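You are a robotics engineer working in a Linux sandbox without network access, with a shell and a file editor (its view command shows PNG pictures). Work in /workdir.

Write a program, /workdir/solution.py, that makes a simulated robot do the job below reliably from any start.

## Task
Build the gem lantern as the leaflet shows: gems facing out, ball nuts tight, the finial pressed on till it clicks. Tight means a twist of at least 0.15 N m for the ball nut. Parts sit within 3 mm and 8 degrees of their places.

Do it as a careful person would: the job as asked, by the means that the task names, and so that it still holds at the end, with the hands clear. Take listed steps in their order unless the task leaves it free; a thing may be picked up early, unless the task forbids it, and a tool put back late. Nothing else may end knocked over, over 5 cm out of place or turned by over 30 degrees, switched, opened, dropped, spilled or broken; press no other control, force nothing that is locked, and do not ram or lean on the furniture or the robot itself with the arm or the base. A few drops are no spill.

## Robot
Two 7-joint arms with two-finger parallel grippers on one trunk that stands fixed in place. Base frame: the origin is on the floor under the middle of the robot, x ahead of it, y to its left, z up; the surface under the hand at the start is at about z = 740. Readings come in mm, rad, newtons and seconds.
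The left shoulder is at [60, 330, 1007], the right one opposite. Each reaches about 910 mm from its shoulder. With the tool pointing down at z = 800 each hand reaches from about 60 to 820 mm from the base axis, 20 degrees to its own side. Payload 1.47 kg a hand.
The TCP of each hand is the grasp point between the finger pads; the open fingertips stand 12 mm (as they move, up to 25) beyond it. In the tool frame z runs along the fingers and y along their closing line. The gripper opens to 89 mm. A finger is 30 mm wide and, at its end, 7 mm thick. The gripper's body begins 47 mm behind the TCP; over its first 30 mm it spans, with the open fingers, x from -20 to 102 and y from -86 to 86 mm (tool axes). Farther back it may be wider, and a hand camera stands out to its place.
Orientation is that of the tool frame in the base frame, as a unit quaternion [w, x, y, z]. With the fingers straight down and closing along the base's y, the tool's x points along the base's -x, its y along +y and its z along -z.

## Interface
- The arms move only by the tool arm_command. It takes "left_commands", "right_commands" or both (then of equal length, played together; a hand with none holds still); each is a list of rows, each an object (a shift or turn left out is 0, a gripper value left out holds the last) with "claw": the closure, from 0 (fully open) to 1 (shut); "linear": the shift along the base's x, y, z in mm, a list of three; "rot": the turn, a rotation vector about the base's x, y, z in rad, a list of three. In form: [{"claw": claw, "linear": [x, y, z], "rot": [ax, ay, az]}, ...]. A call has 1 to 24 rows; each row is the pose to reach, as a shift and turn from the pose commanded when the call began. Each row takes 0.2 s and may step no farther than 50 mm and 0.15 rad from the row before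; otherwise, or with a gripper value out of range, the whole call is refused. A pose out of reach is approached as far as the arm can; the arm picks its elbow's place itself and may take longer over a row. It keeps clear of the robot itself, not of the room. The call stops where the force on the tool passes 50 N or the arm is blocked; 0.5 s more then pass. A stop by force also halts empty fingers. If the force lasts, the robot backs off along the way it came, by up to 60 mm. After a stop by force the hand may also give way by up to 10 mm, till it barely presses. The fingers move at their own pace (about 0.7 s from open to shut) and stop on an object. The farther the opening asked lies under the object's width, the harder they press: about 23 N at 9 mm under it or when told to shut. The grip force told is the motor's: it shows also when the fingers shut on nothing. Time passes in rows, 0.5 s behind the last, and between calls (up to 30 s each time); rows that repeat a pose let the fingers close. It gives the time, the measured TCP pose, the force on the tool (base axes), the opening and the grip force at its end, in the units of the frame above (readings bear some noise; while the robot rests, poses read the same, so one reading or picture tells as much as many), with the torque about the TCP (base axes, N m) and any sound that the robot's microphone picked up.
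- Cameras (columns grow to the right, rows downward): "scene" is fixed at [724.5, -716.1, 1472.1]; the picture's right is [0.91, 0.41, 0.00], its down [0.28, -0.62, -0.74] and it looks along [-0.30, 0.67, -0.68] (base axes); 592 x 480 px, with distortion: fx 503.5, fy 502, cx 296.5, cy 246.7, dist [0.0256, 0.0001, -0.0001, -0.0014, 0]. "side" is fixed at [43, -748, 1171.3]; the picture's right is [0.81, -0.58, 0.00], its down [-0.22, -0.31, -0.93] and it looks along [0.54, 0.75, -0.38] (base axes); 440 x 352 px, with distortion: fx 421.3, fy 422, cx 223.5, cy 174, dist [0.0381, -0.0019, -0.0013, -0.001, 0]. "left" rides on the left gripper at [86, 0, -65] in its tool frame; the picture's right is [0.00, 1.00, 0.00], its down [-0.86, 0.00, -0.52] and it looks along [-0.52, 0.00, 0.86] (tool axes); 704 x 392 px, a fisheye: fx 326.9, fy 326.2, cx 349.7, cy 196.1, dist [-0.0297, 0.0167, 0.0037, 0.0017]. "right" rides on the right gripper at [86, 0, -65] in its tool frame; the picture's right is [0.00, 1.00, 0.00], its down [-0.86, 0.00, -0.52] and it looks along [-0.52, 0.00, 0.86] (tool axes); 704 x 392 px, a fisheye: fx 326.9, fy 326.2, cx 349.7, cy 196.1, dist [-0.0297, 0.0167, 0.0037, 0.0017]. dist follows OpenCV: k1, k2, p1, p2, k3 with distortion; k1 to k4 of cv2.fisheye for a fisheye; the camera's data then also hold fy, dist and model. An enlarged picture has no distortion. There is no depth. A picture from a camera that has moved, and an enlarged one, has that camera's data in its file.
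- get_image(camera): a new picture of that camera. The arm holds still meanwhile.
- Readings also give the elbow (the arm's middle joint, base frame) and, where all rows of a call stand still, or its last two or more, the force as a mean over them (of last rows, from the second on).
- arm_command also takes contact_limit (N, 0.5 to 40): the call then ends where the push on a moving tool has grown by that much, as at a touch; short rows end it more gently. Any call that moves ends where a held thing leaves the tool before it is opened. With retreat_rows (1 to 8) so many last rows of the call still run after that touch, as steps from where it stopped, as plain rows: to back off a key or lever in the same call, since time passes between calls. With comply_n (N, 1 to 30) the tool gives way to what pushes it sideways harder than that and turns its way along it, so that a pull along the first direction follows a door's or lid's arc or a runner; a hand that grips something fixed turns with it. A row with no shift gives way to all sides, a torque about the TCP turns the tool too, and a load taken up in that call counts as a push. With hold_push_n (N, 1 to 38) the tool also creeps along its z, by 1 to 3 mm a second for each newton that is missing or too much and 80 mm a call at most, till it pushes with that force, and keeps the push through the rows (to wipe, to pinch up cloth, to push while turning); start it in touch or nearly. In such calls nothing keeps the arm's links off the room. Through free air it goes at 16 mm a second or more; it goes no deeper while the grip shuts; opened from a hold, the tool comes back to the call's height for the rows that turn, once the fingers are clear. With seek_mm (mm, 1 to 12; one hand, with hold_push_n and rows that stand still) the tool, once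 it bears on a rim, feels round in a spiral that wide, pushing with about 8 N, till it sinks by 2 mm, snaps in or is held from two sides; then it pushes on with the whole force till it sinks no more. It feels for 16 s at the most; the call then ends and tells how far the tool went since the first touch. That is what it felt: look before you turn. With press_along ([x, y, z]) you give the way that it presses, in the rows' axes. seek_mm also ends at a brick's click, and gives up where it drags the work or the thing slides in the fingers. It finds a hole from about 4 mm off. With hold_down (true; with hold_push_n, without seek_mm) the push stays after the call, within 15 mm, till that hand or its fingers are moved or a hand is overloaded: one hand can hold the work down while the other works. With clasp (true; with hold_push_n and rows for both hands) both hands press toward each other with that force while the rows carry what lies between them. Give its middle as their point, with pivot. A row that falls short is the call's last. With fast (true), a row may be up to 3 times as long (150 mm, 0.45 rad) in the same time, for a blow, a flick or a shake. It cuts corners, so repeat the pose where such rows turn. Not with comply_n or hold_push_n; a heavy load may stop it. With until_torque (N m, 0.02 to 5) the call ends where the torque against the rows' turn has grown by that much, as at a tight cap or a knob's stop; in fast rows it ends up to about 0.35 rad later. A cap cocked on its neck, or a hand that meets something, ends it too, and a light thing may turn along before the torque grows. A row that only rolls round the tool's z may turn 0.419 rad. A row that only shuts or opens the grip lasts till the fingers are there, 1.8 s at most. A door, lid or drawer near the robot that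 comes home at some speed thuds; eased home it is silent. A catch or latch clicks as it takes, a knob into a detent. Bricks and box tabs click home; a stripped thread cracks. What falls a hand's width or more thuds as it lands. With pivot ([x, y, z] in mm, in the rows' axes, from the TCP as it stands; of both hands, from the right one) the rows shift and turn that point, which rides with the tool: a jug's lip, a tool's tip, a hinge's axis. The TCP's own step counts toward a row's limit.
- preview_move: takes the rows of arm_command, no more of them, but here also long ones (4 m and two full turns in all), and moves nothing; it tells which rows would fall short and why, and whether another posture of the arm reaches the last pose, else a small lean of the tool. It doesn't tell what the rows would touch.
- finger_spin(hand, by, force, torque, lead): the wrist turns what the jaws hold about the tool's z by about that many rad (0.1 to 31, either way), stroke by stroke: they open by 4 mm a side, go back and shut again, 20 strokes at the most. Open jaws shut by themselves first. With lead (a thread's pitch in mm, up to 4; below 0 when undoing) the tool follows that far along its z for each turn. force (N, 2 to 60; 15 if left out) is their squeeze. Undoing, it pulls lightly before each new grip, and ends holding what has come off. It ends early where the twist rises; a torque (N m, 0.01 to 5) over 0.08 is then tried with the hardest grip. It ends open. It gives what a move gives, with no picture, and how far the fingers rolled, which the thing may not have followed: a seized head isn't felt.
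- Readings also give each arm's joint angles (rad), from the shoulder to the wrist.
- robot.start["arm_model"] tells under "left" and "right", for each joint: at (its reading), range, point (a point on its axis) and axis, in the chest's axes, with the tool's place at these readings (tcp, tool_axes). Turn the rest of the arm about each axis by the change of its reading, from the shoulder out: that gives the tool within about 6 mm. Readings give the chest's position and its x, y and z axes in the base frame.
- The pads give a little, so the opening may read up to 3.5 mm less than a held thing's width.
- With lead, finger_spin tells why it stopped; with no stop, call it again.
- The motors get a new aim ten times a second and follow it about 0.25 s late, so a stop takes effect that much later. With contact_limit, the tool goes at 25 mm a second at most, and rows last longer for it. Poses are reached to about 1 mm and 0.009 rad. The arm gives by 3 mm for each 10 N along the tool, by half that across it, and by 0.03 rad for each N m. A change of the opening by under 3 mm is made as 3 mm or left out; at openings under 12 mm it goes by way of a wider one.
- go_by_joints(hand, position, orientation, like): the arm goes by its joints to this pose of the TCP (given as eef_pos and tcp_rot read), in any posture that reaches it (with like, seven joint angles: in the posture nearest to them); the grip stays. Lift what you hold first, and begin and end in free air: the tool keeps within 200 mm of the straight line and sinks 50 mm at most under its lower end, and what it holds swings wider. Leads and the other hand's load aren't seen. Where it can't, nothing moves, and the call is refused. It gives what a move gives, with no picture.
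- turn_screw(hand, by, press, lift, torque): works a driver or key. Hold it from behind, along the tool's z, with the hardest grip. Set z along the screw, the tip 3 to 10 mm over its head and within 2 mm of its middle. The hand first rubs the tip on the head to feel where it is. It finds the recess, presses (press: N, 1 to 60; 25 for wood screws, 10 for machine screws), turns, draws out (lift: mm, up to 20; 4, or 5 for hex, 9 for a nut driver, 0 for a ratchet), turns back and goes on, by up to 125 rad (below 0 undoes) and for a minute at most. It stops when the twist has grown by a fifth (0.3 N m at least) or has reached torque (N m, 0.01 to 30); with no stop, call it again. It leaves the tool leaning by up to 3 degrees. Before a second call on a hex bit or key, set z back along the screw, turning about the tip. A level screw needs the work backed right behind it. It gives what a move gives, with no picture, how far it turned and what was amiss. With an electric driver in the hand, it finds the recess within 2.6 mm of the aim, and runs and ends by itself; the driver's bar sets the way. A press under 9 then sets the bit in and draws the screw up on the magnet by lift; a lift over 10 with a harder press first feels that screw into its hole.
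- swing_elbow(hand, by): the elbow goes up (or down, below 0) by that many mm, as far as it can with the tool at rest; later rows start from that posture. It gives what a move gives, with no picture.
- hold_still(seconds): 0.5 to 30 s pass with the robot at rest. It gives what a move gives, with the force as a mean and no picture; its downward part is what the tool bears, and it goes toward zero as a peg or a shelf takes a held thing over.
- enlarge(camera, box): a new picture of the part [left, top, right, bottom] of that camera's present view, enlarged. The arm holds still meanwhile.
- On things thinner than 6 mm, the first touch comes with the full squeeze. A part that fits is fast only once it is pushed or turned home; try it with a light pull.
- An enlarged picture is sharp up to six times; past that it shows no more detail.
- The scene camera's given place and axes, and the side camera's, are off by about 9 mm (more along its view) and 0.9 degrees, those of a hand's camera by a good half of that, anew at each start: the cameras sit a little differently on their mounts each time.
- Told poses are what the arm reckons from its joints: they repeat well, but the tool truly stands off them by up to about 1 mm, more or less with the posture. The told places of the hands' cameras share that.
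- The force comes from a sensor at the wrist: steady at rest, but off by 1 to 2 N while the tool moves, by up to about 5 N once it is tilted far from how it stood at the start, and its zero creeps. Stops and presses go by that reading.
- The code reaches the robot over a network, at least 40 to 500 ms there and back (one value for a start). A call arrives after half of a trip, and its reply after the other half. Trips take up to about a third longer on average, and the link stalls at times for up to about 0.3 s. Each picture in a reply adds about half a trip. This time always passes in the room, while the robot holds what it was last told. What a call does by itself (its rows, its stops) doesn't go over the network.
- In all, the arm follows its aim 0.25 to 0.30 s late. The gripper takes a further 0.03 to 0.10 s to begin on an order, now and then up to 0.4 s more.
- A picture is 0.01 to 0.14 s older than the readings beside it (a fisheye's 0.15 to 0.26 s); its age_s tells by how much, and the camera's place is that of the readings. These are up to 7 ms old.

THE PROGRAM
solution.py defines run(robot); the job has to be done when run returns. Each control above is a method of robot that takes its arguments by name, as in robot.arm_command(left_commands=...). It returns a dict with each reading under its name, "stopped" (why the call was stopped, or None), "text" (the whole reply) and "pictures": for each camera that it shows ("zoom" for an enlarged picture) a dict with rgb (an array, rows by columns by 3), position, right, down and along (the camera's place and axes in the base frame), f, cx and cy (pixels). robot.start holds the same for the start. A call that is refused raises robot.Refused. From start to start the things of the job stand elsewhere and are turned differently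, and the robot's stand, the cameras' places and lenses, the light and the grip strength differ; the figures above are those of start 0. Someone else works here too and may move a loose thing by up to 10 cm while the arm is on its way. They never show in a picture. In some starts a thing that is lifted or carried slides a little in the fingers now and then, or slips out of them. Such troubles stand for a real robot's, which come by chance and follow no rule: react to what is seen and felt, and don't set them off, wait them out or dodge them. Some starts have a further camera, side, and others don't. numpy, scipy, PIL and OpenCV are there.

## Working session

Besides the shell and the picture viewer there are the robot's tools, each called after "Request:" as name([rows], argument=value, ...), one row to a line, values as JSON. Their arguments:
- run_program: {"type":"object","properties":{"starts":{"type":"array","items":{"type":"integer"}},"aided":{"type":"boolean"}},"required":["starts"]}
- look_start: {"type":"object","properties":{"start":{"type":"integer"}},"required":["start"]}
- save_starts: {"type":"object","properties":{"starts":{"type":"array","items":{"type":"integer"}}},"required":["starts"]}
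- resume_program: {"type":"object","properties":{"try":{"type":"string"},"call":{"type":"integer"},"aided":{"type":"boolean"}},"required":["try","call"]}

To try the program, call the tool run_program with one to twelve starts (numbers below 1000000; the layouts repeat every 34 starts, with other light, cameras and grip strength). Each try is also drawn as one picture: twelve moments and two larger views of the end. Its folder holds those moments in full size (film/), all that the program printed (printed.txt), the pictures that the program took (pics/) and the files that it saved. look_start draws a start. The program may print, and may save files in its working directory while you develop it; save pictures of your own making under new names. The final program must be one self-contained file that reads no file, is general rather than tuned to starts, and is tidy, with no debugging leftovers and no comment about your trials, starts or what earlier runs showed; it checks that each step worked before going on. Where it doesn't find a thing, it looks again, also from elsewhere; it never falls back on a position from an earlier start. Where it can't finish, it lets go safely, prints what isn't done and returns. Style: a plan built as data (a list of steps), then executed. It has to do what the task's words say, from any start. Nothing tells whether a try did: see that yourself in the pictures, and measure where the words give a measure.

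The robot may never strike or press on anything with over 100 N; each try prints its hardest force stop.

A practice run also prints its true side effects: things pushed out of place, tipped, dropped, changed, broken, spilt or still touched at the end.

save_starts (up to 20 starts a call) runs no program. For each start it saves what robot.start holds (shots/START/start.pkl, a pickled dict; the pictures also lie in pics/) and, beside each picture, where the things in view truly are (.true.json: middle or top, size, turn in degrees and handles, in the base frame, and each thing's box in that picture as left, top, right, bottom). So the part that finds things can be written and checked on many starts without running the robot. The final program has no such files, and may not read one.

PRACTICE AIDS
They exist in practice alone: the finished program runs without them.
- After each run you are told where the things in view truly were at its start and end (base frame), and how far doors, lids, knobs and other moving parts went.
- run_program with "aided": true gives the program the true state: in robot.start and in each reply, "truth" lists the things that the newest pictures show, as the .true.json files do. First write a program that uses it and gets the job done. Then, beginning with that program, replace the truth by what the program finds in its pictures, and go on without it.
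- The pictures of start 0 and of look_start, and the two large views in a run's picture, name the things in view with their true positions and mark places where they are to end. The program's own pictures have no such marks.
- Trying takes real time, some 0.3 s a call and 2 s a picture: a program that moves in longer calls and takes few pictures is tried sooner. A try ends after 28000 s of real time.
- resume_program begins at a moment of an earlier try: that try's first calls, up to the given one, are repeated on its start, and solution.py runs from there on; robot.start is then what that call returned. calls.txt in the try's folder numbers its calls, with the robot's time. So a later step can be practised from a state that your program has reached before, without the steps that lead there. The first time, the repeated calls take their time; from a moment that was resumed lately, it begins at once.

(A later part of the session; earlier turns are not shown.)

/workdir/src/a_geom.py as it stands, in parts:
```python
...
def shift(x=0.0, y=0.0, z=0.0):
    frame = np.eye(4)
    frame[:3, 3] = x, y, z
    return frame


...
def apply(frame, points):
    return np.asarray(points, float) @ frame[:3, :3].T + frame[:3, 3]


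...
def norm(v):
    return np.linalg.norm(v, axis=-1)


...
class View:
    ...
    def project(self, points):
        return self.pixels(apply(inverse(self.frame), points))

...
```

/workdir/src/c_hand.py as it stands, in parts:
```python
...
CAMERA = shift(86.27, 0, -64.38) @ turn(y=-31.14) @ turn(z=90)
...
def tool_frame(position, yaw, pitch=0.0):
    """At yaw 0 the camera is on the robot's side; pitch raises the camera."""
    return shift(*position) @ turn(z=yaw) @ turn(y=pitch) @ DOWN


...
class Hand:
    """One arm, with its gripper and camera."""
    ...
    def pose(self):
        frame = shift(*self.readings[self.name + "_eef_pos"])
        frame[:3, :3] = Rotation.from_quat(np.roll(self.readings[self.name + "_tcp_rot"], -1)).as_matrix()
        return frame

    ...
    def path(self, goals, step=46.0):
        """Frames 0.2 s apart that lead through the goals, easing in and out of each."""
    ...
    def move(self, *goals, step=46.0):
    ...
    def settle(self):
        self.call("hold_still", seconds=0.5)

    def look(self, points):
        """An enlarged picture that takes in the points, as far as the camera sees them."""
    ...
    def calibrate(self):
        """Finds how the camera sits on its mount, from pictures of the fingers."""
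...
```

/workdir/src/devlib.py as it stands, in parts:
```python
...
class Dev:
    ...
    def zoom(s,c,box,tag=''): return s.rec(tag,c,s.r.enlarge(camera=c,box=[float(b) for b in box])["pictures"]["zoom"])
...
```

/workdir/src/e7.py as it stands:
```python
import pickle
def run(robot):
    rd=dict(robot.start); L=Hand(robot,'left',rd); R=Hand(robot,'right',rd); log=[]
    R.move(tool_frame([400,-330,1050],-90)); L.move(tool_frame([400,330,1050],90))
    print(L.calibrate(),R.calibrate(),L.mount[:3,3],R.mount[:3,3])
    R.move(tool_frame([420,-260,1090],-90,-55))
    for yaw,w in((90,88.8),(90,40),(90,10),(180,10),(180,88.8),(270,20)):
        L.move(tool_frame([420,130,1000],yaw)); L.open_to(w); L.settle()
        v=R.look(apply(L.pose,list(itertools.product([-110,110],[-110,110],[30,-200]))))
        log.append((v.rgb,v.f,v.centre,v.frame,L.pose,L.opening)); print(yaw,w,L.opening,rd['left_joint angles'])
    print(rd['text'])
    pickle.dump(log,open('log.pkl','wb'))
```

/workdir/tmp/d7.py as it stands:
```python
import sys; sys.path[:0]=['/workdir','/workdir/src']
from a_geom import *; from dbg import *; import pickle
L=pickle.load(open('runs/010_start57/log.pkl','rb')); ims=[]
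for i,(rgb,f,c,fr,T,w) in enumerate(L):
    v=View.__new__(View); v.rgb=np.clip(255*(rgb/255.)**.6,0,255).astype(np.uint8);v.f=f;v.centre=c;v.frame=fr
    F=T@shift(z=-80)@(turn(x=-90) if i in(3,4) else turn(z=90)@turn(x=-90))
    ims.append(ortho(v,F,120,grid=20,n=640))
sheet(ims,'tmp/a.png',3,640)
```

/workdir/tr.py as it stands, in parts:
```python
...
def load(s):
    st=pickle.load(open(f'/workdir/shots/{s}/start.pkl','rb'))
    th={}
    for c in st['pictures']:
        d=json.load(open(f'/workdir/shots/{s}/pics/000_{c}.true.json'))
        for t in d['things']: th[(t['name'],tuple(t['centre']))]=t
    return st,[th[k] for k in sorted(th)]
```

View /workdir/tmp/a.png

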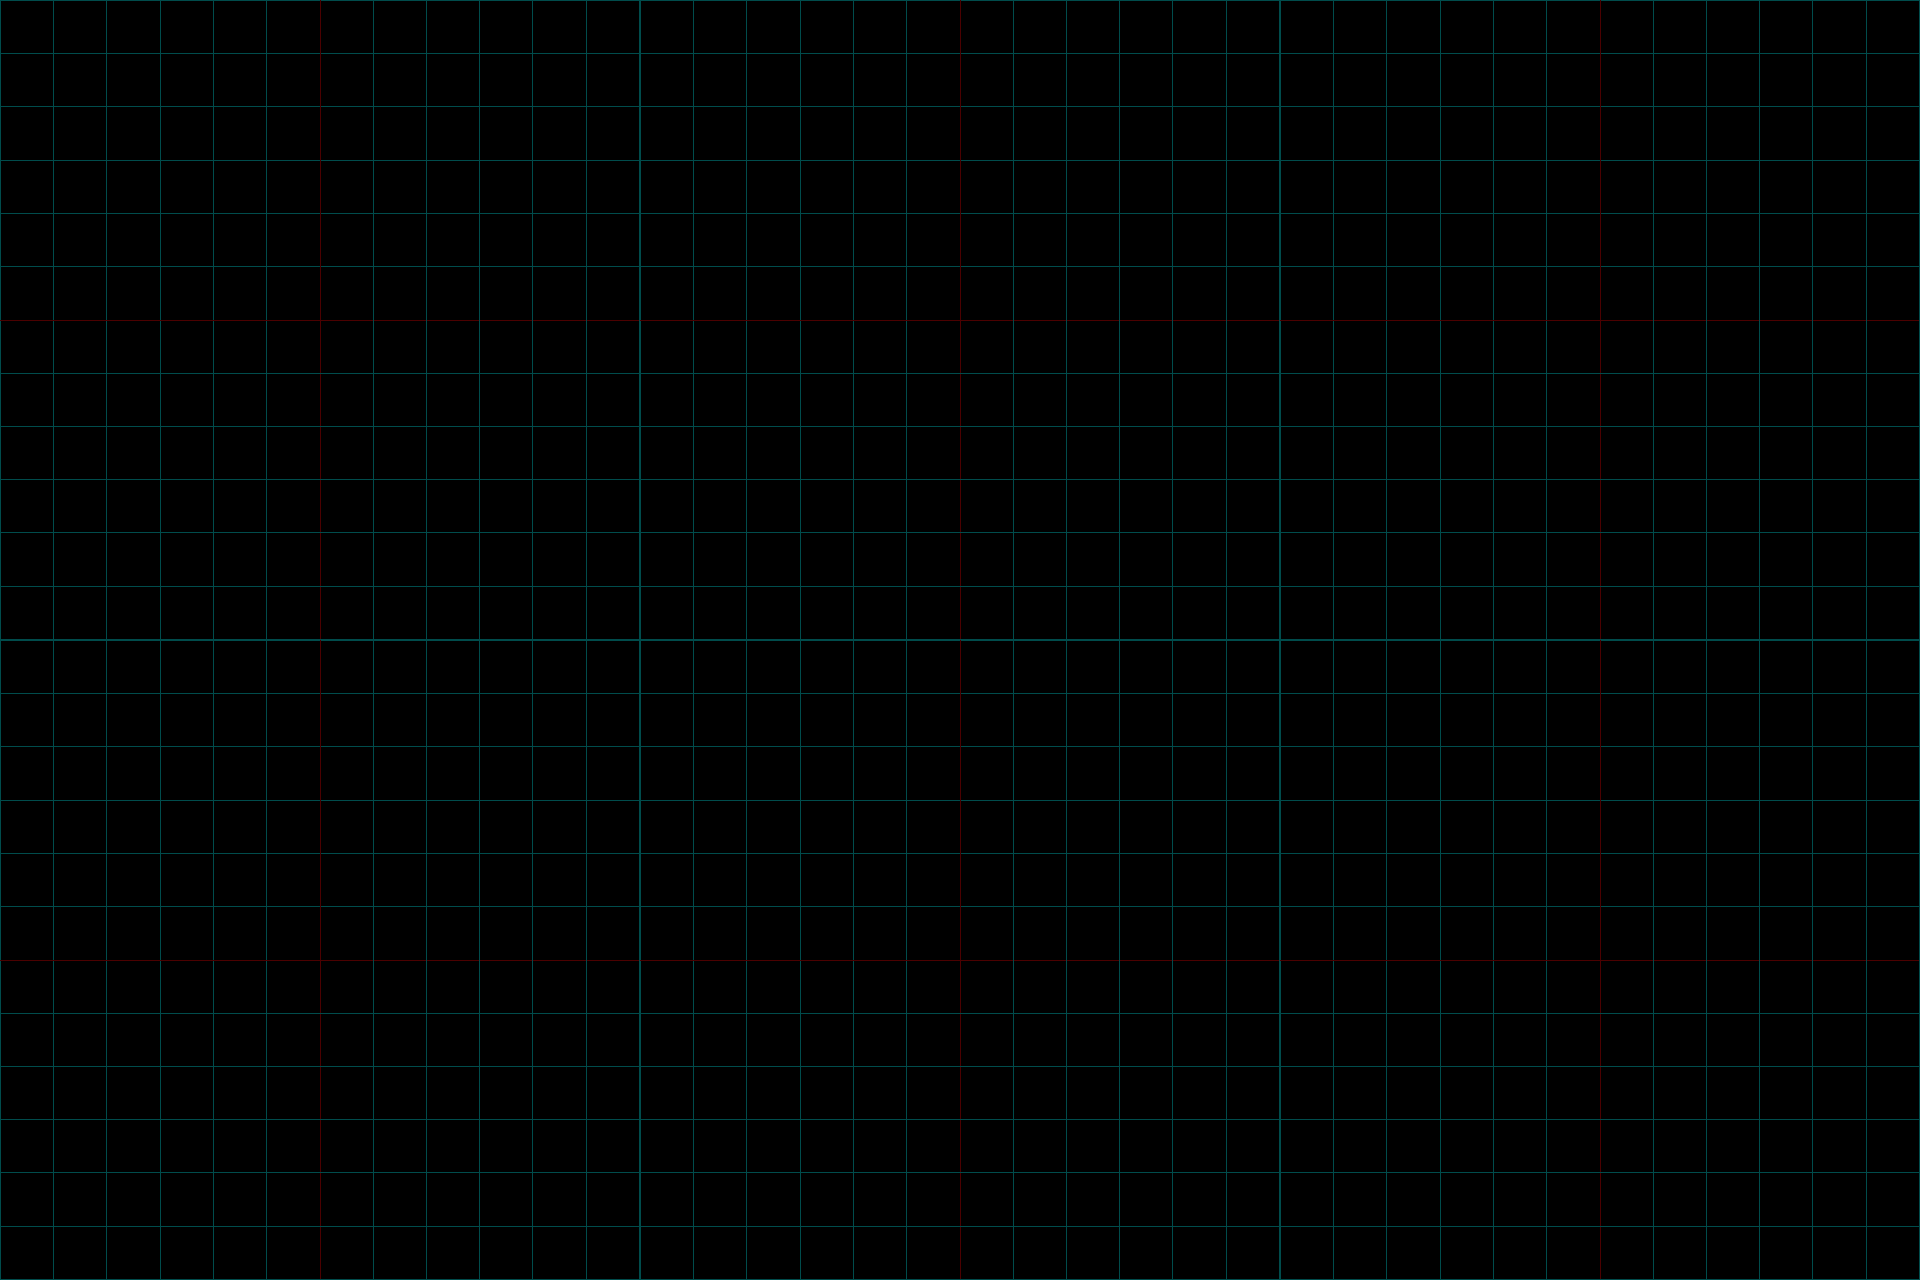

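```bash
cd /workdir && sed -i 's/tool_frame(\[400,-330,1050\],-90)/tool_frame([400,-330,1050],90)/; s/\[420,-260,1090\],-90,-55/[420,-200,1110],90,-55/; s/    print(rd\[.text.\])//; s/; print(yaw,w.*//' src/e7.py && cat src/a_geom.py src/c_hand.py src/e7.py > solution.py
```

```text
(no output)
```

Request:
run_program(starts=[57])

```text
start 57: the program ran to its end; ended at 67 s after 39 calls; force stops 0; side effects: none; picture: runs/011_start57/film.png
truly, at the start (base frame, mm): lantern base middle [645.0, 0.0, 804.0], turned -162.0 degrees; grooved post middle [590.0, 283.0, 802.0], turned -90.0 degrees; gem pane middle [523.0, 190.0, 793.0], turned -109.0 degrees; grooved post middle [641.0, 283.0, 802.0], turned -90.0 degrees; gem pane middle [569.0, 175.0, 793.0], turned -109.0 degrees; grooved post middle [693.0, 283.0, 802.0], turned -90.0 degrees; gem pane middle [660.0, 144.0, 793.0], turned -109.0 degrees; grooved post middle [745.0, 283.0, 802.0], turned -90.0 degrees; gem pane middle [614.0, 159.0, 793.0], turned -109.0 degrees; votive holder middle [662.0, -137.0, 756.0], turned 23.0 degrees; votive candle middle [717.0, -308.0, 779.0], turned -7.0 degrees; lantern top middle [499.0, -232.0, 749.0], turned -173.0 degrees; lantern dome middle [624.0, -322.0, 762.0], turned -39.0 degrees; ball nut middle [840.0, -430.0, 752.0], turned 159.0 degrees; ball nut middle [697.0, -221.0, 752.0], turned -157.0 degrees; ball nut middle [516.0, -358.0, 752.0], turned 127.0 degrees
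truly, at the end (base frame, mm): lantern base middle [645.0, 0.0, 804.0], turned -162.0 degrees; grooved post middle [590.0, 283.0, 802.0], turned -90.0 degrees; gem pane middle [523.0, 190.0, 793.0], turned -109.0 degrees; grooved post middle [641.0, 283.0, 802.0], turned -90.0 degrees; gem pane middle [569.0, 175.0, 793.0], turned -109.0 degrees; grooved post middle [693.0, 283.0, 802.0], turned -90.0 degrees; gem pane middle [660.0, 144.0, 793.0], turned -109.0 degrees; grooved post middle [745.0, 283.0, 802.0], turned -90.0 degrees; gem pane middle [614.0, 159.0, 793.0], turned -109.0 degrees; votive holder middle [662.0, -137.0, 756.0], turned 23.0 degrees; votive candle middle [717.0, -308.0, 779.0], turned -7.0 degrees; lantern top middle [499.0, -232.0, 749.0], turned -173.0 degrees; lantern dome middle [624.0, -322.0, 762.0], turned -39.0 degrees; ball nut middle [840.0, -430.0, 752.0], turned 159.0 degrees; ball nut middle [697.0, -221.0, 752.0], turned -157.0 degrees; ball nut middle [516.0, -358.0, 752.0], turned 127.0 degrees
0.7983870967741935 0.7762096774193549 [ 1.64161801 -1.18401461 -2.82742278] [-1.56363876 -1.54323949 -0.08893569]
```

```bash
cd /workdir && sed -i 's/010_start57/011_start57/' tmp/d7.py && python3 tmp/d7.py
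```

```text
(no output)
```

View /workdir/tmp/a.png

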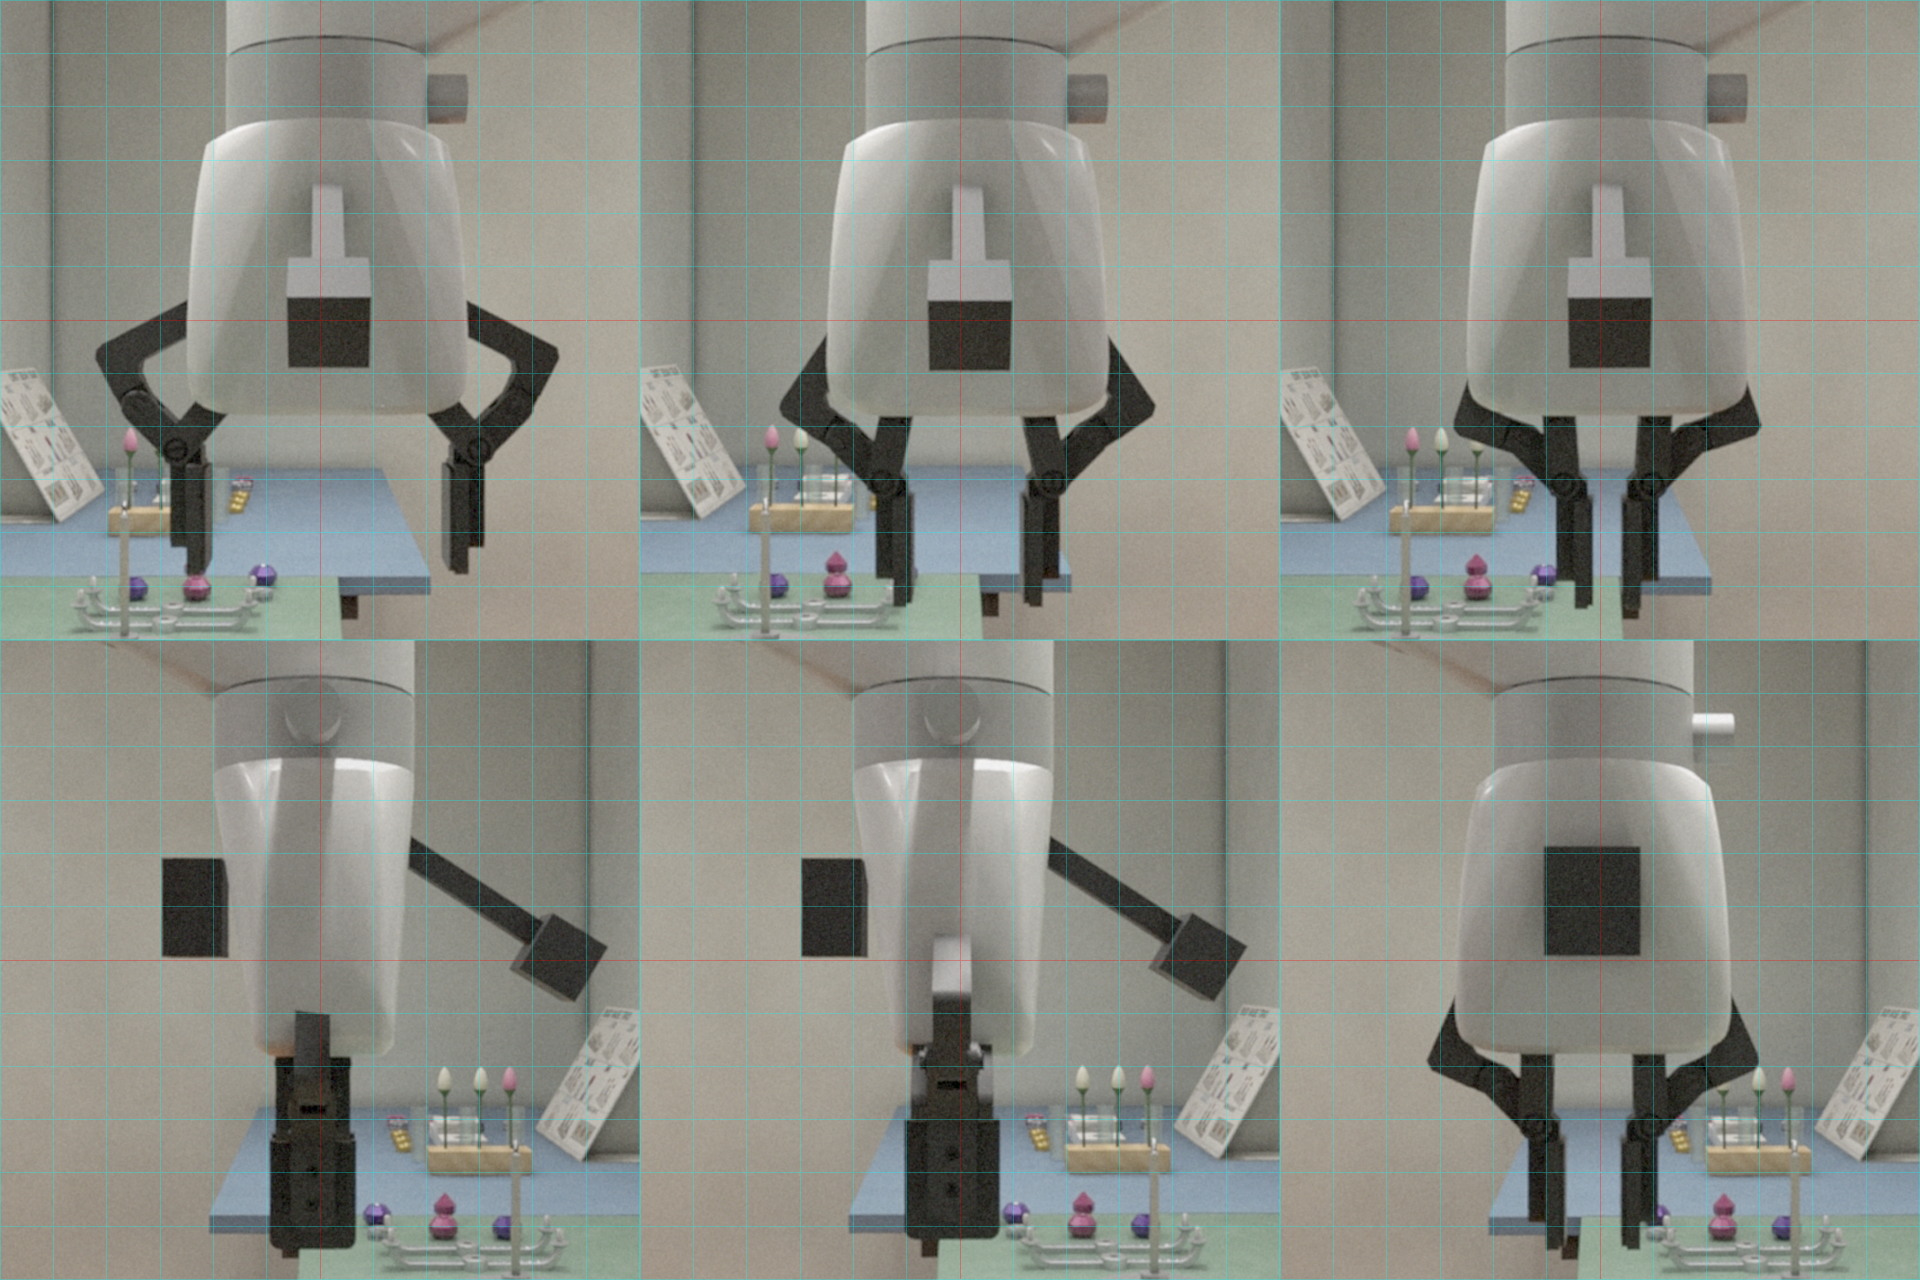

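```bash
cd /workdir && df -h . | tail -1
cat > src/z_rec.py <<'E'


import pickle as _pickle, time as _time
class _Rec:
    def __init__(s,robot):
        s._r=robot; s.start=robot.start; s.Refused=robot.Refused; s.log=[('start',{},s._strip(robot.start))]
    def _strip(s,r):
        r=dict(r); r['pictures']={c:{k:(v if k!='rgb' else v.shape) for k,v in p.items()} for c,p in (r.get('pictures') or {}).items()}; return r
    def __getattr__(s,name):
        def f(**kw):
            try: r=getattr(s._r,name)(**kw)
            except s._r.Refused as e: s.log.append((name,kw,str(e))); raise
            s.log.append((name,kw,s._strip(r))); return r
        return f
_run=run
def run(robot):
    r=_Rec(robot)
    try: _run(r)
    finally:
        _pickle.dump(r.log,open('rec.pkl','wb'))
        if 'NOTE' in globals(): open('notes.txt','w').write('\n'.join(NOTE)+'\n')
E
cat > replay.py <<'E'
import pickle,glob,cv2,numpy as np
class Done(BaseException): pass
class Replay:
    class Refused(Exception): pass
    def __init__(s,folder,stop=None):
        s.dir=glob.glob(f'/workdir/runs/{folder}')[0]; s.log=pickle.load(open(s.dir+'/rec.pkl','rb')); s.i=0; s.stop=stop or len(s.log)
        s.files=sorted(glob.glob(s.dir+'/pics/*zoom.png'),key=lambda f:int(f.split('/')[-1].split('_')[0])); s.z={}
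        for i,(n,k,r) in enumerate(s.log):
            if n=='enlarge' and not isinstance(r,str): s.z[i]=s.files[len(s.z)]
        s.start=s.get(0)
    def get(s,i):
        r=dict(s.log[i][2]); r['pictures']={c:dict(p,rgb=cv2.imread(s.z[i])[...,::-1].copy() if c=='zoom' else np.zeros(p['rgb'],np.uint8)) for c,p in r['pictures'].items()}; return r
    def __getattr__(s,name):
        def f(**kw):
            s.i+=1
            if s.i>=s.stop: raise Done('end')
            if s.log[s.i][0]!=name: raise Done(f'diverged at {s.i}: {name} vs {s.log[s.i][0]}')
            if isinstance(s.log[s.i][2],str): raise s.Refused(s.log[s.i][2])
            return s.get(s.i)
        return f
E
cat > src/e8.py <<'E'
def survey_views(robot):
    rd=dict(robot.start); H=[Hand(robot,n,rd) for n in('left','right')]; V=[]
    for h in H:
        h.move(shift(z=max(0,1050-h.pose[2,3]))@h.pose,tool_frame([300,440*h.side,1050],180))
    for h in H:
        for i,(x,y) in enumerate(((380,400),(540,420),(700,380),(680,120),(530,110),(370,110))):
            h.move(tool_frame([x,y*h.side,1046],180,15)); h.settle()
            if i==0: h.calibrate()
            V.append(h.look(apply(h.pose@CAMERA,[[-80,-64,100],[80,-64,100],[-80,40,100],[80,40,100]])))
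        h.move(tool_frame([300,440*h.side,1050],180))
    return V
def run(robot): survey_views(robot)
E
cat src/a_geom.py src/c_hand.py src/e8.py src/z_rec.py > solution.py
```

```text
/dev/vda        252G  2.3G   79G   3% /
```

Request:
run_program(starts=[36,56,63,64,66,41])

```text
start 36: the program ran to its end; ended at 80 s after 50 calls; force stops 0; side effects: none; picture: runs/012_start36/film.png
truly, at the start (base frame, mm): lantern base middle [677.0, 54.0, 804.0], turned 118.0 degrees; grooved post middle [543.0, 373.0, 802.0], turned -83.0 degrees; gem pane middle [561.0, 239.0, 793.0], turned -102.0 degrees; grooved post middle [595.0, 379.0, 802.0], turned -83.0 degrees; gem pane middle [608.0, 229.0, 793.0], turned -102.0 degrees; grooved post middle [646.0, 385.0, 802.0], turned -83.0 degrees; gem pane middle [702.0, 209.0, 793.0], turned -102.0 degrees; grooved post middle [698.0, 392.0, 802.0], turned -83.0 degrees; gem pane middle [655.0, 219.0, 793.0], turned -102.0 degrees; votive holder middle [590.0, -254.0, 756.0], turned 146.0 degrees; votive candle middle [660.0, -142.0, 779.0], turned 73.0 degrees; lantern top middle [438.0, -61.0, 749.0], turned -7.0 degrees; lantern dome middle [666.0, -213.0, 762.0], turned -5.0 degrees; ball nut middle [444.0, -164.0, 752.0], turned 8.0 degrees; ball nut middle [521.0, -271.0, 752.0], turned -18.0 degrees; ball nut middle [550.0, 44.0, 752.0], turned 35.0 degrees
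truly, at the end (base frame, mm): lantern base middle [677.0, 54.0, 804.0], turned 118.0 degrees; grooved post middle [543.0, 373.0, 802.0], turned -83.0 degrees; gem pane middle [561.0, 239.0, 793.0], turned -102.0 degrees; grooved post middle [595.0, 379.0, 802.0], turned -83.0 degrees; gem pane middle [608.0, 229.0, 793.0], turned -102.0 degrees; grooved post middle [646.0, 385.0, 802.0], turned -83.0 degrees; gem pane middle [702.0, 209.0, 793.0], turned -102.0 degrees; grooved post middle [698.0, 392.0, 802.0], turned -83.0 degrees; gem pane middle [655.0, 219.0, 793.0], turned -102.0 degrees; votive holder middle [590.0, -254.0, 756.0], turned 146.0 degrees; votive candle middle [660.0, -142.0, 779.0], turned 73.0 degrees; lantern top middle [438.0, -61.0, 749.0], turned -7.0 degrees; lantern dome middle [666.0, -213.0, 762.0], turned -5.0 degrees; ball nut middle [444.0, -164.0, 752.0], turned 8.0 degrees; ball nut middle [521.0, -271.0, 752.0], turned -18.0 degrees; ball nut middle [550.0, 44.0, 752.0], turned 35.0 degrees

start 56: the program ran to its end; ended at 85 s after 50 calls; force stops 0; side effects: none; picture: runs/012_start56/film.png
truly, at the start (base frame, mm): lantern base middle [628.0, -45.0, 804.0], turned 176.0 degrees; grooved post middle [540.0, 362.0, 802.0], turned -110.0 degrees; gem pane middle [688.0, 153.0, 793.0], turned -83.0 degrees; grooved post middle [588.0, 344.0, 802.0], turned -110.0 degrees; gem pane middle [736.0, 159.0, 793.0], turned -83.0 degrees; grooved post middle [637.0, 326.0, 802.0], turned -110.0 degrees; gem pane middle [831.0, 172.0, 793.0], turned -83.0 degrees; grooved post middle [685.0, 308.0, 802.0], turned -110.0 degrees; gem pane middle [784.0, 165.0, 793.0], turned -83.0 degrees; votive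 holder middle [512.0, 43.0, 756.0], turned 16.0 degrees; votive candle middle [489.0, -105.0, 779.0], turned -163.0 degrees; lantern top middle [557.0, -234.0, 749.0], turned -4.0 degrees; lantern dome middle [733.0, -367.0, 762.0], turned -16.0 degrees; ball nut middle [715.0, -166.0, 752.0], turned 176.0 degrees; ball nut middle [601.0, -432.0, 752.0], turned -96.0 degrees; ball nut middle [514.0, -344.0, 752.0], turned 64.0 degrees
truly, at the end (base frame, mm): lantern base middle [628.0, -45.0, 804.0], turned 176.0 degrees; grooved post middle [540.0, 362.0, 802.0], turned -110.0 degrees; gem pane middle [688.0, 153.0, 793.0], turned -83.0 degrees; grooved post middle [588.0, 344.0, 802.0], turned -110.0 degrees; gem pane middle [736.0, 159.0, 793.0], turned -83.0 degrees; grooved post middle [637.0, 326.0, 802.0], turned -110.0 degrees; gem pane middle [831.0, 172.0, 793.0], turned -83.0 degrees; grooved post middle [685.0, 308.0, 802.0], turned -110.0 degrees; gem pane middle [784.0, 165.0, 793.0], turned -83.0 degrees; votive holder middle [512.0, 43.0, 756.0], turned 16.0 degrees; votive candle middle [489.0, -105.0, 779.0], turned -163.0 degrees; lantern top middle [557.0, -234.0, 749.0], turned -4.0 degrees; lantern dome middle [733.0, -367.0, 762.0], turned -16.0 degrees; ball nut middle [715.0, -166.0, 752.0], turned 176.0 degrees; ball nut middle [601.0, -432.0, 752.0], turned -96.0 degrees; ball nut middle [514.0, -344.0, 752.0], turned 64.0 degrees

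start 63: the program ran to its end; ended at 69 s after 50 calls; force stops 0; side effects: none; picture: runs/012_start63/film.png
truly, at the start (base frame, mm): lantern base middle [715.0, 142.0, 804.0], turned -35.0 degrees; grooved post middle [508.0, 458.0, 802.0], turned -81.0 degrees; gem pane middle [568.0, 323.0, 793.0], turned -102.0 degrees; grooved post middle [560.0, 466.0, 802.0], turned -81.0 degrees; gem pane middle [615.0, 313.0, 793.0], turned -102.0 degrees; grooved post middle [611.0, 474.0, 802.0], turned -81.0 degrees; gem pane middle [710.0, 294.0, 793.0], turned -102.0 degrees; grooved post middle [662.0, 482.0, 802.0], turned -81.0 degrees; gem pane middle [663.0, 304.0, 793.0], turned -102.0 degrees; votive holder middle [826.0, -180.0, 756.0], turned 133.0 degrees; votive candle middle [766.0, 6.0, 779.0], turned -109.0 degrees; lantern top middle [585.0, -92.0, 749.0], turned 3.0 degrees; lantern dome middle [533.0, 72.0, 762.0], turned -139.0 degrees; ball nut middle [571.0, -248.0, 752.0], turned 113.0 degrees; ball nut middle [505.0, -208.0, 752.0], turned -167.0 degrees; ball nut middle [443.0, -176.0, 752.0], turned -150.0 degrees
truly, at the end (base frame, mm): lantern base middle [715.0, 142.0, 804.0], turned -35.0 degrees; grooved post middle [508.0, 458.0, 802.0], turned -81.0 degrees; gem pane middle [568.0, 323.0, 793.0], turned -102.0 degrees; grooved post middle [560.0, 466.0, 802.0], turned -81.0 degrees; gem pane middle [615.0, 313.0, 793.0], turned -102.0 degrees; grooved post middle [611.0, 474.0, 802.0], turned -81.0 degrees; gem pane middle [710.0, 294.0, 793.0], turned -102.0 degrees; grooved post middle [662.0, 482.0, 802.0], turned -81.0 degrees; gem pane middle [663.0, 304.0, 793.0], turned -102.0 degrees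; votive holder middle [826.0, -180.0, 756.0], turned 133.0 degrees; votive candle middle [766.0, 6.0, 779.0], turned -109.0 degrees; lantern top middle [585.0, -92.0, 749.0], turned 3.0 degrees; lantern dome middle [533.0, 72.0, 762.0], turned -139.0 degrees; ball nut middle [571.0, -248.0, 752.0], turned 113.0 degrees; ball nut middle [505.0, -208.0, 752.0], turned -167.0 degrees; ball nut middle [443.0, -176.0, 752.0], turned -150.0 degrees

start 64: the program ran to its end; ended at 84 s after 50 calls; force stops 0; side effects: none; picture: runs/012_start64/film.png
truly, at the start (base frame, mm): lantern base middle [705.0, 149.0, 804.0], turned 49.0 degrees; grooved post middle [579.0, 493.0, 802.0], turned -92.0 degrees; gem pane middle [608.0, 332.0, 793.0], turned -90.0 degrees; grooved post middle [631.0, 491.0, 802.0], turned -92.0 degrees; gem pane middle [656.0, 332.0, 793.0], turned -90.0 degrees; grooved post middle [683.0, 489.0, 802.0], turned -92.0 degrees; gem pane middle [752.0, 331.0, 793.0], turned -90.0 degrees; grooved post middle [735.0, 487.0, 802.0], turned -92.0 degrees; gem pane middle [704.0, 332.0, 793.0], turned -90.0 degrees; votive holder middle [589.0, -215.0, 756.0], turned 28.0 degrees; votive candle middle [680.0, 20.0, 779.0], turned -120.0 degrees; lantern top middle [525.0, -61.0, 749.0], turned -177.0 degrees; lantern dome middle [655.0, -57.0, 762.0], turned 80.0 degrees; ball nut middle [823.0, -61.0, 752.0], turned -3.0 degrees; ball nut middle [843.0, -13.0, 752.0], turned -25.0 degrees; ball nut middle [762.0, -228.0, 752.0], turned 157.0 degrees
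truly, at the end (base frame, mm): lantern base middle [705.0, 149.0, 804.0], turned 49.0 degrees; grooved post middle [579.0, 493.0, 802.0], turned -92.0 degrees; gem pane middle [608.0, 332.0, 793.0], turned -90.0 degrees; grooved post middle [631.0, 491.0, 802.0], turned -92.0 degrees; gem pane middle [656.0, 332.0, 793.0], turned -90.0 degrees; grooved post middle [683.0, 489.0, 802.0], turned -92.0 degrees; gem pane middle [752.0, 331.0, 793.0], turned -90.0 degrees; grooved post middle [735.0, 487.0, 802.0], turned -92.0 degrees; gem pane middle [704.0, 332.0, 793.0], turned -90.0 degrees; votive holder middle [589.0, -215.0, 756.0], turned 28.0 degrees; votive candle middle [680.0, 20.0, 779.0], turned -120.0 degrees; lantern top middle [525.0, -61.0, 749.0], turned -177.0 degrees; lantern dome middle [655.0, -57.0, 762.0], turned 80.0 degrees; ball nut middle [823.0, -61.0, 752.0], turned -3.0 degrees; ball nut middle [843.0, -13.0, 752.0], turned -25.0 degrees; ball nut middle [762.0, -228.0, 752.0], turned 157.0 degrees

start 66: the program ran to its end; ended at 77 s after 50 calls; force stops 0; side effects: none; picture: runs/012_start66/film.png
truly, at the start (base frame, mm): lantern base middle [660.0, 39.0, 804.0], turned -55.0 degrees; grooved post middle [525.0, 349.0, 802.0], turned -86.0 degrees; gem pane middle [507.0, 227.0, 793.0], turned -101.0 degrees; grooved post middle [577.0, 352.0, 802.0], turned -86.0 degrees; gem pane middle [554.0, 218.0, 793.0], turned -101.0 degrees; grooved post middle [629.0, 356.0, 802.0], turned -86.0 degrees; gem pane middle [648.0, 201.0, 793.0], turned -101.0 degrees; grooved post middle [680.0, 359.0, 802.0], turned -86.0 degrees; gem pane middle [601.0, 210.0, 793.0], turned -101.0 degrees; votive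 holder middle [522.0, -36.0, 756.0], turned -151.0 degrees; votive candle middle [591.0, -339.0, 779.0], turned -132.0 degrees; lantern top middle [607.0, -203.0, 749.0], turned -24.0 degrees; lantern dome middle [858.0, -294.0, 762.0], turned 36.0 degrees; ball nut middle [788.0, -162.0, 752.0], turned 12.0 degrees; ball nut middle [475.0, -199.0, 752.0], turned 99.0 degrees; ball nut middle [738.0, -292.0, 752.0], turned 115.0 degrees
truly, at the end (base frame, mm): lantern base middle [660.0, 39.0, 804.0], turned -55.0 degrees; grooved post middle [525.0, 349.0, 802.0], turned -86.0 degrees; gem pane middle [507.0, 227.0, 793.0], turned -101.0 degrees; grooved post middle [577.0, 352.0, 802.0], turned -86.0 degrees; gem pane middle [554.0, 218.0, 793.0], turned -101.0 degrees; grooved post middle [629.0, 356.0, 802.0], turned -86.0 degrees; gem pane middle [648.0, 201.0, 793.0], turned -101.0 degrees; grooved post middle [680.0, 359.0, 802.0], turned -86.0 degrees; gem pane middle [601.0, 210.0, 793.0], turned -101.0 degrees; votive holder middle [522.0, -36.0, 756.0], turned -151.0 degrees; votive candle middle [591.0, -339.0, 779.0], turned -132.0 degrees; lantern top middle [607.0, -203.0, 749.0], turned -24.0 degrees; lantern dome middle [858.0, -294.0, 762.0], turned 36.0 degrees; ball nut middle [788.0, -162.0, 752.0], turned 12.0 degrees; ball nut middle [475.0, -199.0, 752.0], turned 99.0 degrees; ball nut middle [738.0, -292.0, 752.0], turned 115.0 degrees

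start 41: the program ran to its end; ended at 71 s after 50 calls; force stops 0; side effects: none; picture: runs/012_start41/film.png
truly, at the start (base frame, mm): lantern base middle [294.0, 76.0, 804.0], turned -76.0 degrees; grooved post middle [284.0, 419.0, 802.0], turned -104.0 degrees; gem pane middle [318.0, 262.0, 793.0], turned -97.0 degrees; grooved post middle [334.0, 407.0, 802.0], turned -104.0 degrees; gem pane middle [365.0, 255.0, 793.0], turned -97.0 degrees; grooved post middle [384.0, 394.0, 802.0], turned -104.0 degrees; gem pane middle [460.0, 243.0, 793.0], turned -97.0 degrees; grooved post middle [435.0, 382.0, 802.0], turned -104.0 degrees; gem pane middle [413.0, 249.0, 793.0], turned -97.0 degrees; votive holder middle [531.0, -187.0, 756.0], turned 45.0 degrees; votive candle middle [476.0, -290.0, 779.0], turned -99.0 degrees; lantern top middle [376.0, -126.0, 749.0], turned 76.0 degrees; lantern dome middle [332.0, -273.0, 762.0], turned 111.0 degrees; ball nut middle [654.0, -134.0, 752.0], turned 158.0 degrees; ball nut middle [516.0, 92.0, 752.0], turned 168.0 degrees; ball nut middle [461.0, 91.0, 752.0], turned 10.0 degrees
truly, at the end (base frame, mm): lantern base middle [294.0, 76.0, 804.0], turned -76.0 degrees; grooved post middle [284.0, 419.0, 802.0], turned -104.0 degrees; gem pane middle [318.0, 262.0, 793.0], turned -97.0 degrees; grooved post middle [334.0, 407.0, 802.0], turned -104.0 degrees; gem pane middle [365.0, 255.0, 793.0], turned -97.0 degrees; grooved post middle [384.0, 394.0, 802.0], turned -104.0 degrees; gem pane middle [460.0, 243.0, 793.0], turned -97.0 degrees; grooved post middle [435.0, 382.0, 802.0], turned -104.0 degrees; gem pane middle [413.0, 249.0, 793.0], turned -97.0 degrees; votive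 holder middle [531.0, -187.0, 756.0], turned 45.0 degrees; votive candle middle [476.0, -290.0, 779.0], turned -99.0 degrees; lantern top middle [376.0, -126.0, 749.0], turned 76.0 degrees; lantern dome middle [332.0, -273.0, 762.0], turned 111.0 degrees; ball nut middle [654.0, -134.0, 752.0], turned 158.0 degrees; ball nut middle [516.0, 92.0, 752.0], turned 168.0 degrees; ball nut middle [461.0, 91.0, 752.0], turned 10.0 degrees
```

```bash
cd /workdir; cat > tmp/sv.py <<'E'
import sys,os; sys.path[:0]=['/workdir','/workdir/src']
from dbg import *; from replay import *; import tr
np.set_printoptions(precision=2,suppress=True,linewidth=160)
def build(*names):
    g={'__name__':'builtins'}; exec(compile(''.join(open(f'/workdir/src/{n}.py').read() for n in names),'sol','exec'),g); return g
def views(g,s): return g['survey_views'](Replay(f'012_start{s}'))
E
cat > tmp/d8.py <<'E'
from sv import *
g=build('a_geom','c_hand','e8'); globals().update(g)
ims=[]
for s in (36,56,63,64,66,41):
    V=views(g,s); X,Y=np.meshgrid(np.arange(1000,180,-2.),np.arange(650,-650,-2.),indexing='ij')
    C=[np.log(cv2.GaussianBlur(v.rgb.astype(np.float32),(0,0),1)+6) for v in V]; C=[c[...,[0,2]]-c[...,1:2] for c in C]
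    al=np.vstack([c[::8,::8].reshape(-1,2) for c in C]); al=al[al[:,0]<-.1]; t=np.median(al,0); print(s,t)
    out=[]
    for z in(750,):
        G=[];col=[]
        for v,c in zip(V,C):
            u=v.project(np.stack([X,Y,0*X+z],-1)).astype(np.float32)
            G.append(cv2.remap(norm(c-t).astype(np.float32),u[...,0],u[...,1],cv2.INTER_LINEAR,borderValue=9))
        G=np.sort(G,0)
        out=[np.clip(G[0]/.3*255,0,255).astype(np.uint8)]
    ims+=out
cv2.imwrite('tmp/a.png',np.vstack([np.hstack(ims[:3]),np.hstack(ims[3:])]))
E
cd tmp && python3 d8.py 2>&1 | tail; mv tmp/a.png a.png 2>/dev/null; cd ..; PYTHONPATH=tmp python3 tmp/d8.py >/dev/null
```

```text
36 [-0.16 -0.18]
56 [-0.19 -0.14]
63 [-0.17 -0.14]
64 [-0.16 -0.16]
66 [-0.14 -0.18]
41 [-0.16 -0.18]Traceback (most recent call last):
  File "/workdir/tmp/d8.py", line 1, in <module>
    from sv import *
  File "/workdir/tmp/sv.py", line 2, in <module>
    from dbg import *; from replay import *; import tr
    ^^^^^^^^^^^^^^^^^
  File "/workdir/dbg.py", line 1, in <module>
    import cv2,numpy as np
ModuleNotFoundError: No module named 'cv2'
```

View /workdir/tmp/a.png

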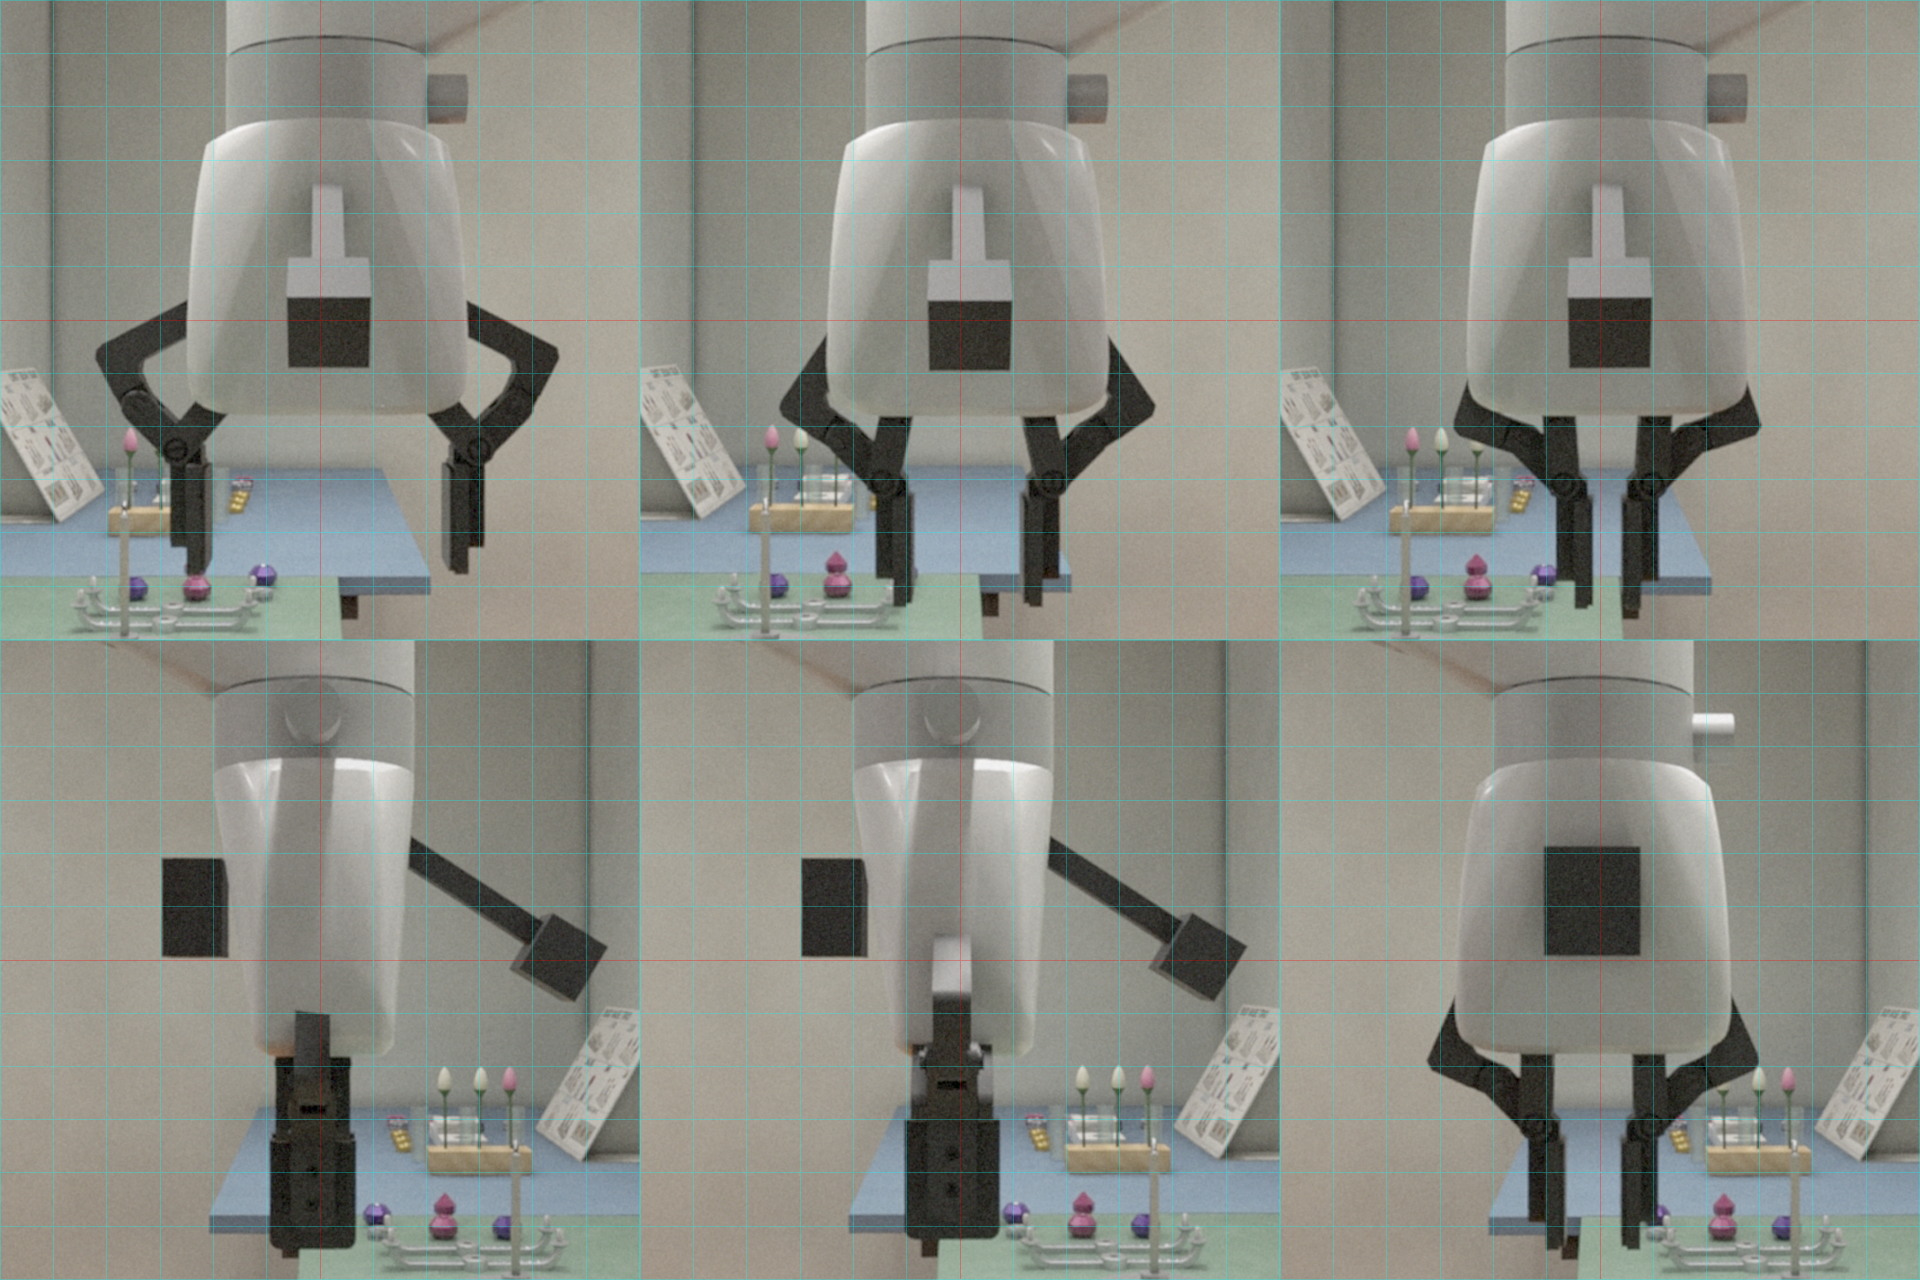

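```bash
cd /workdir && python3 tmp/d8.py >/dev/null
```

```text
(no output)
```

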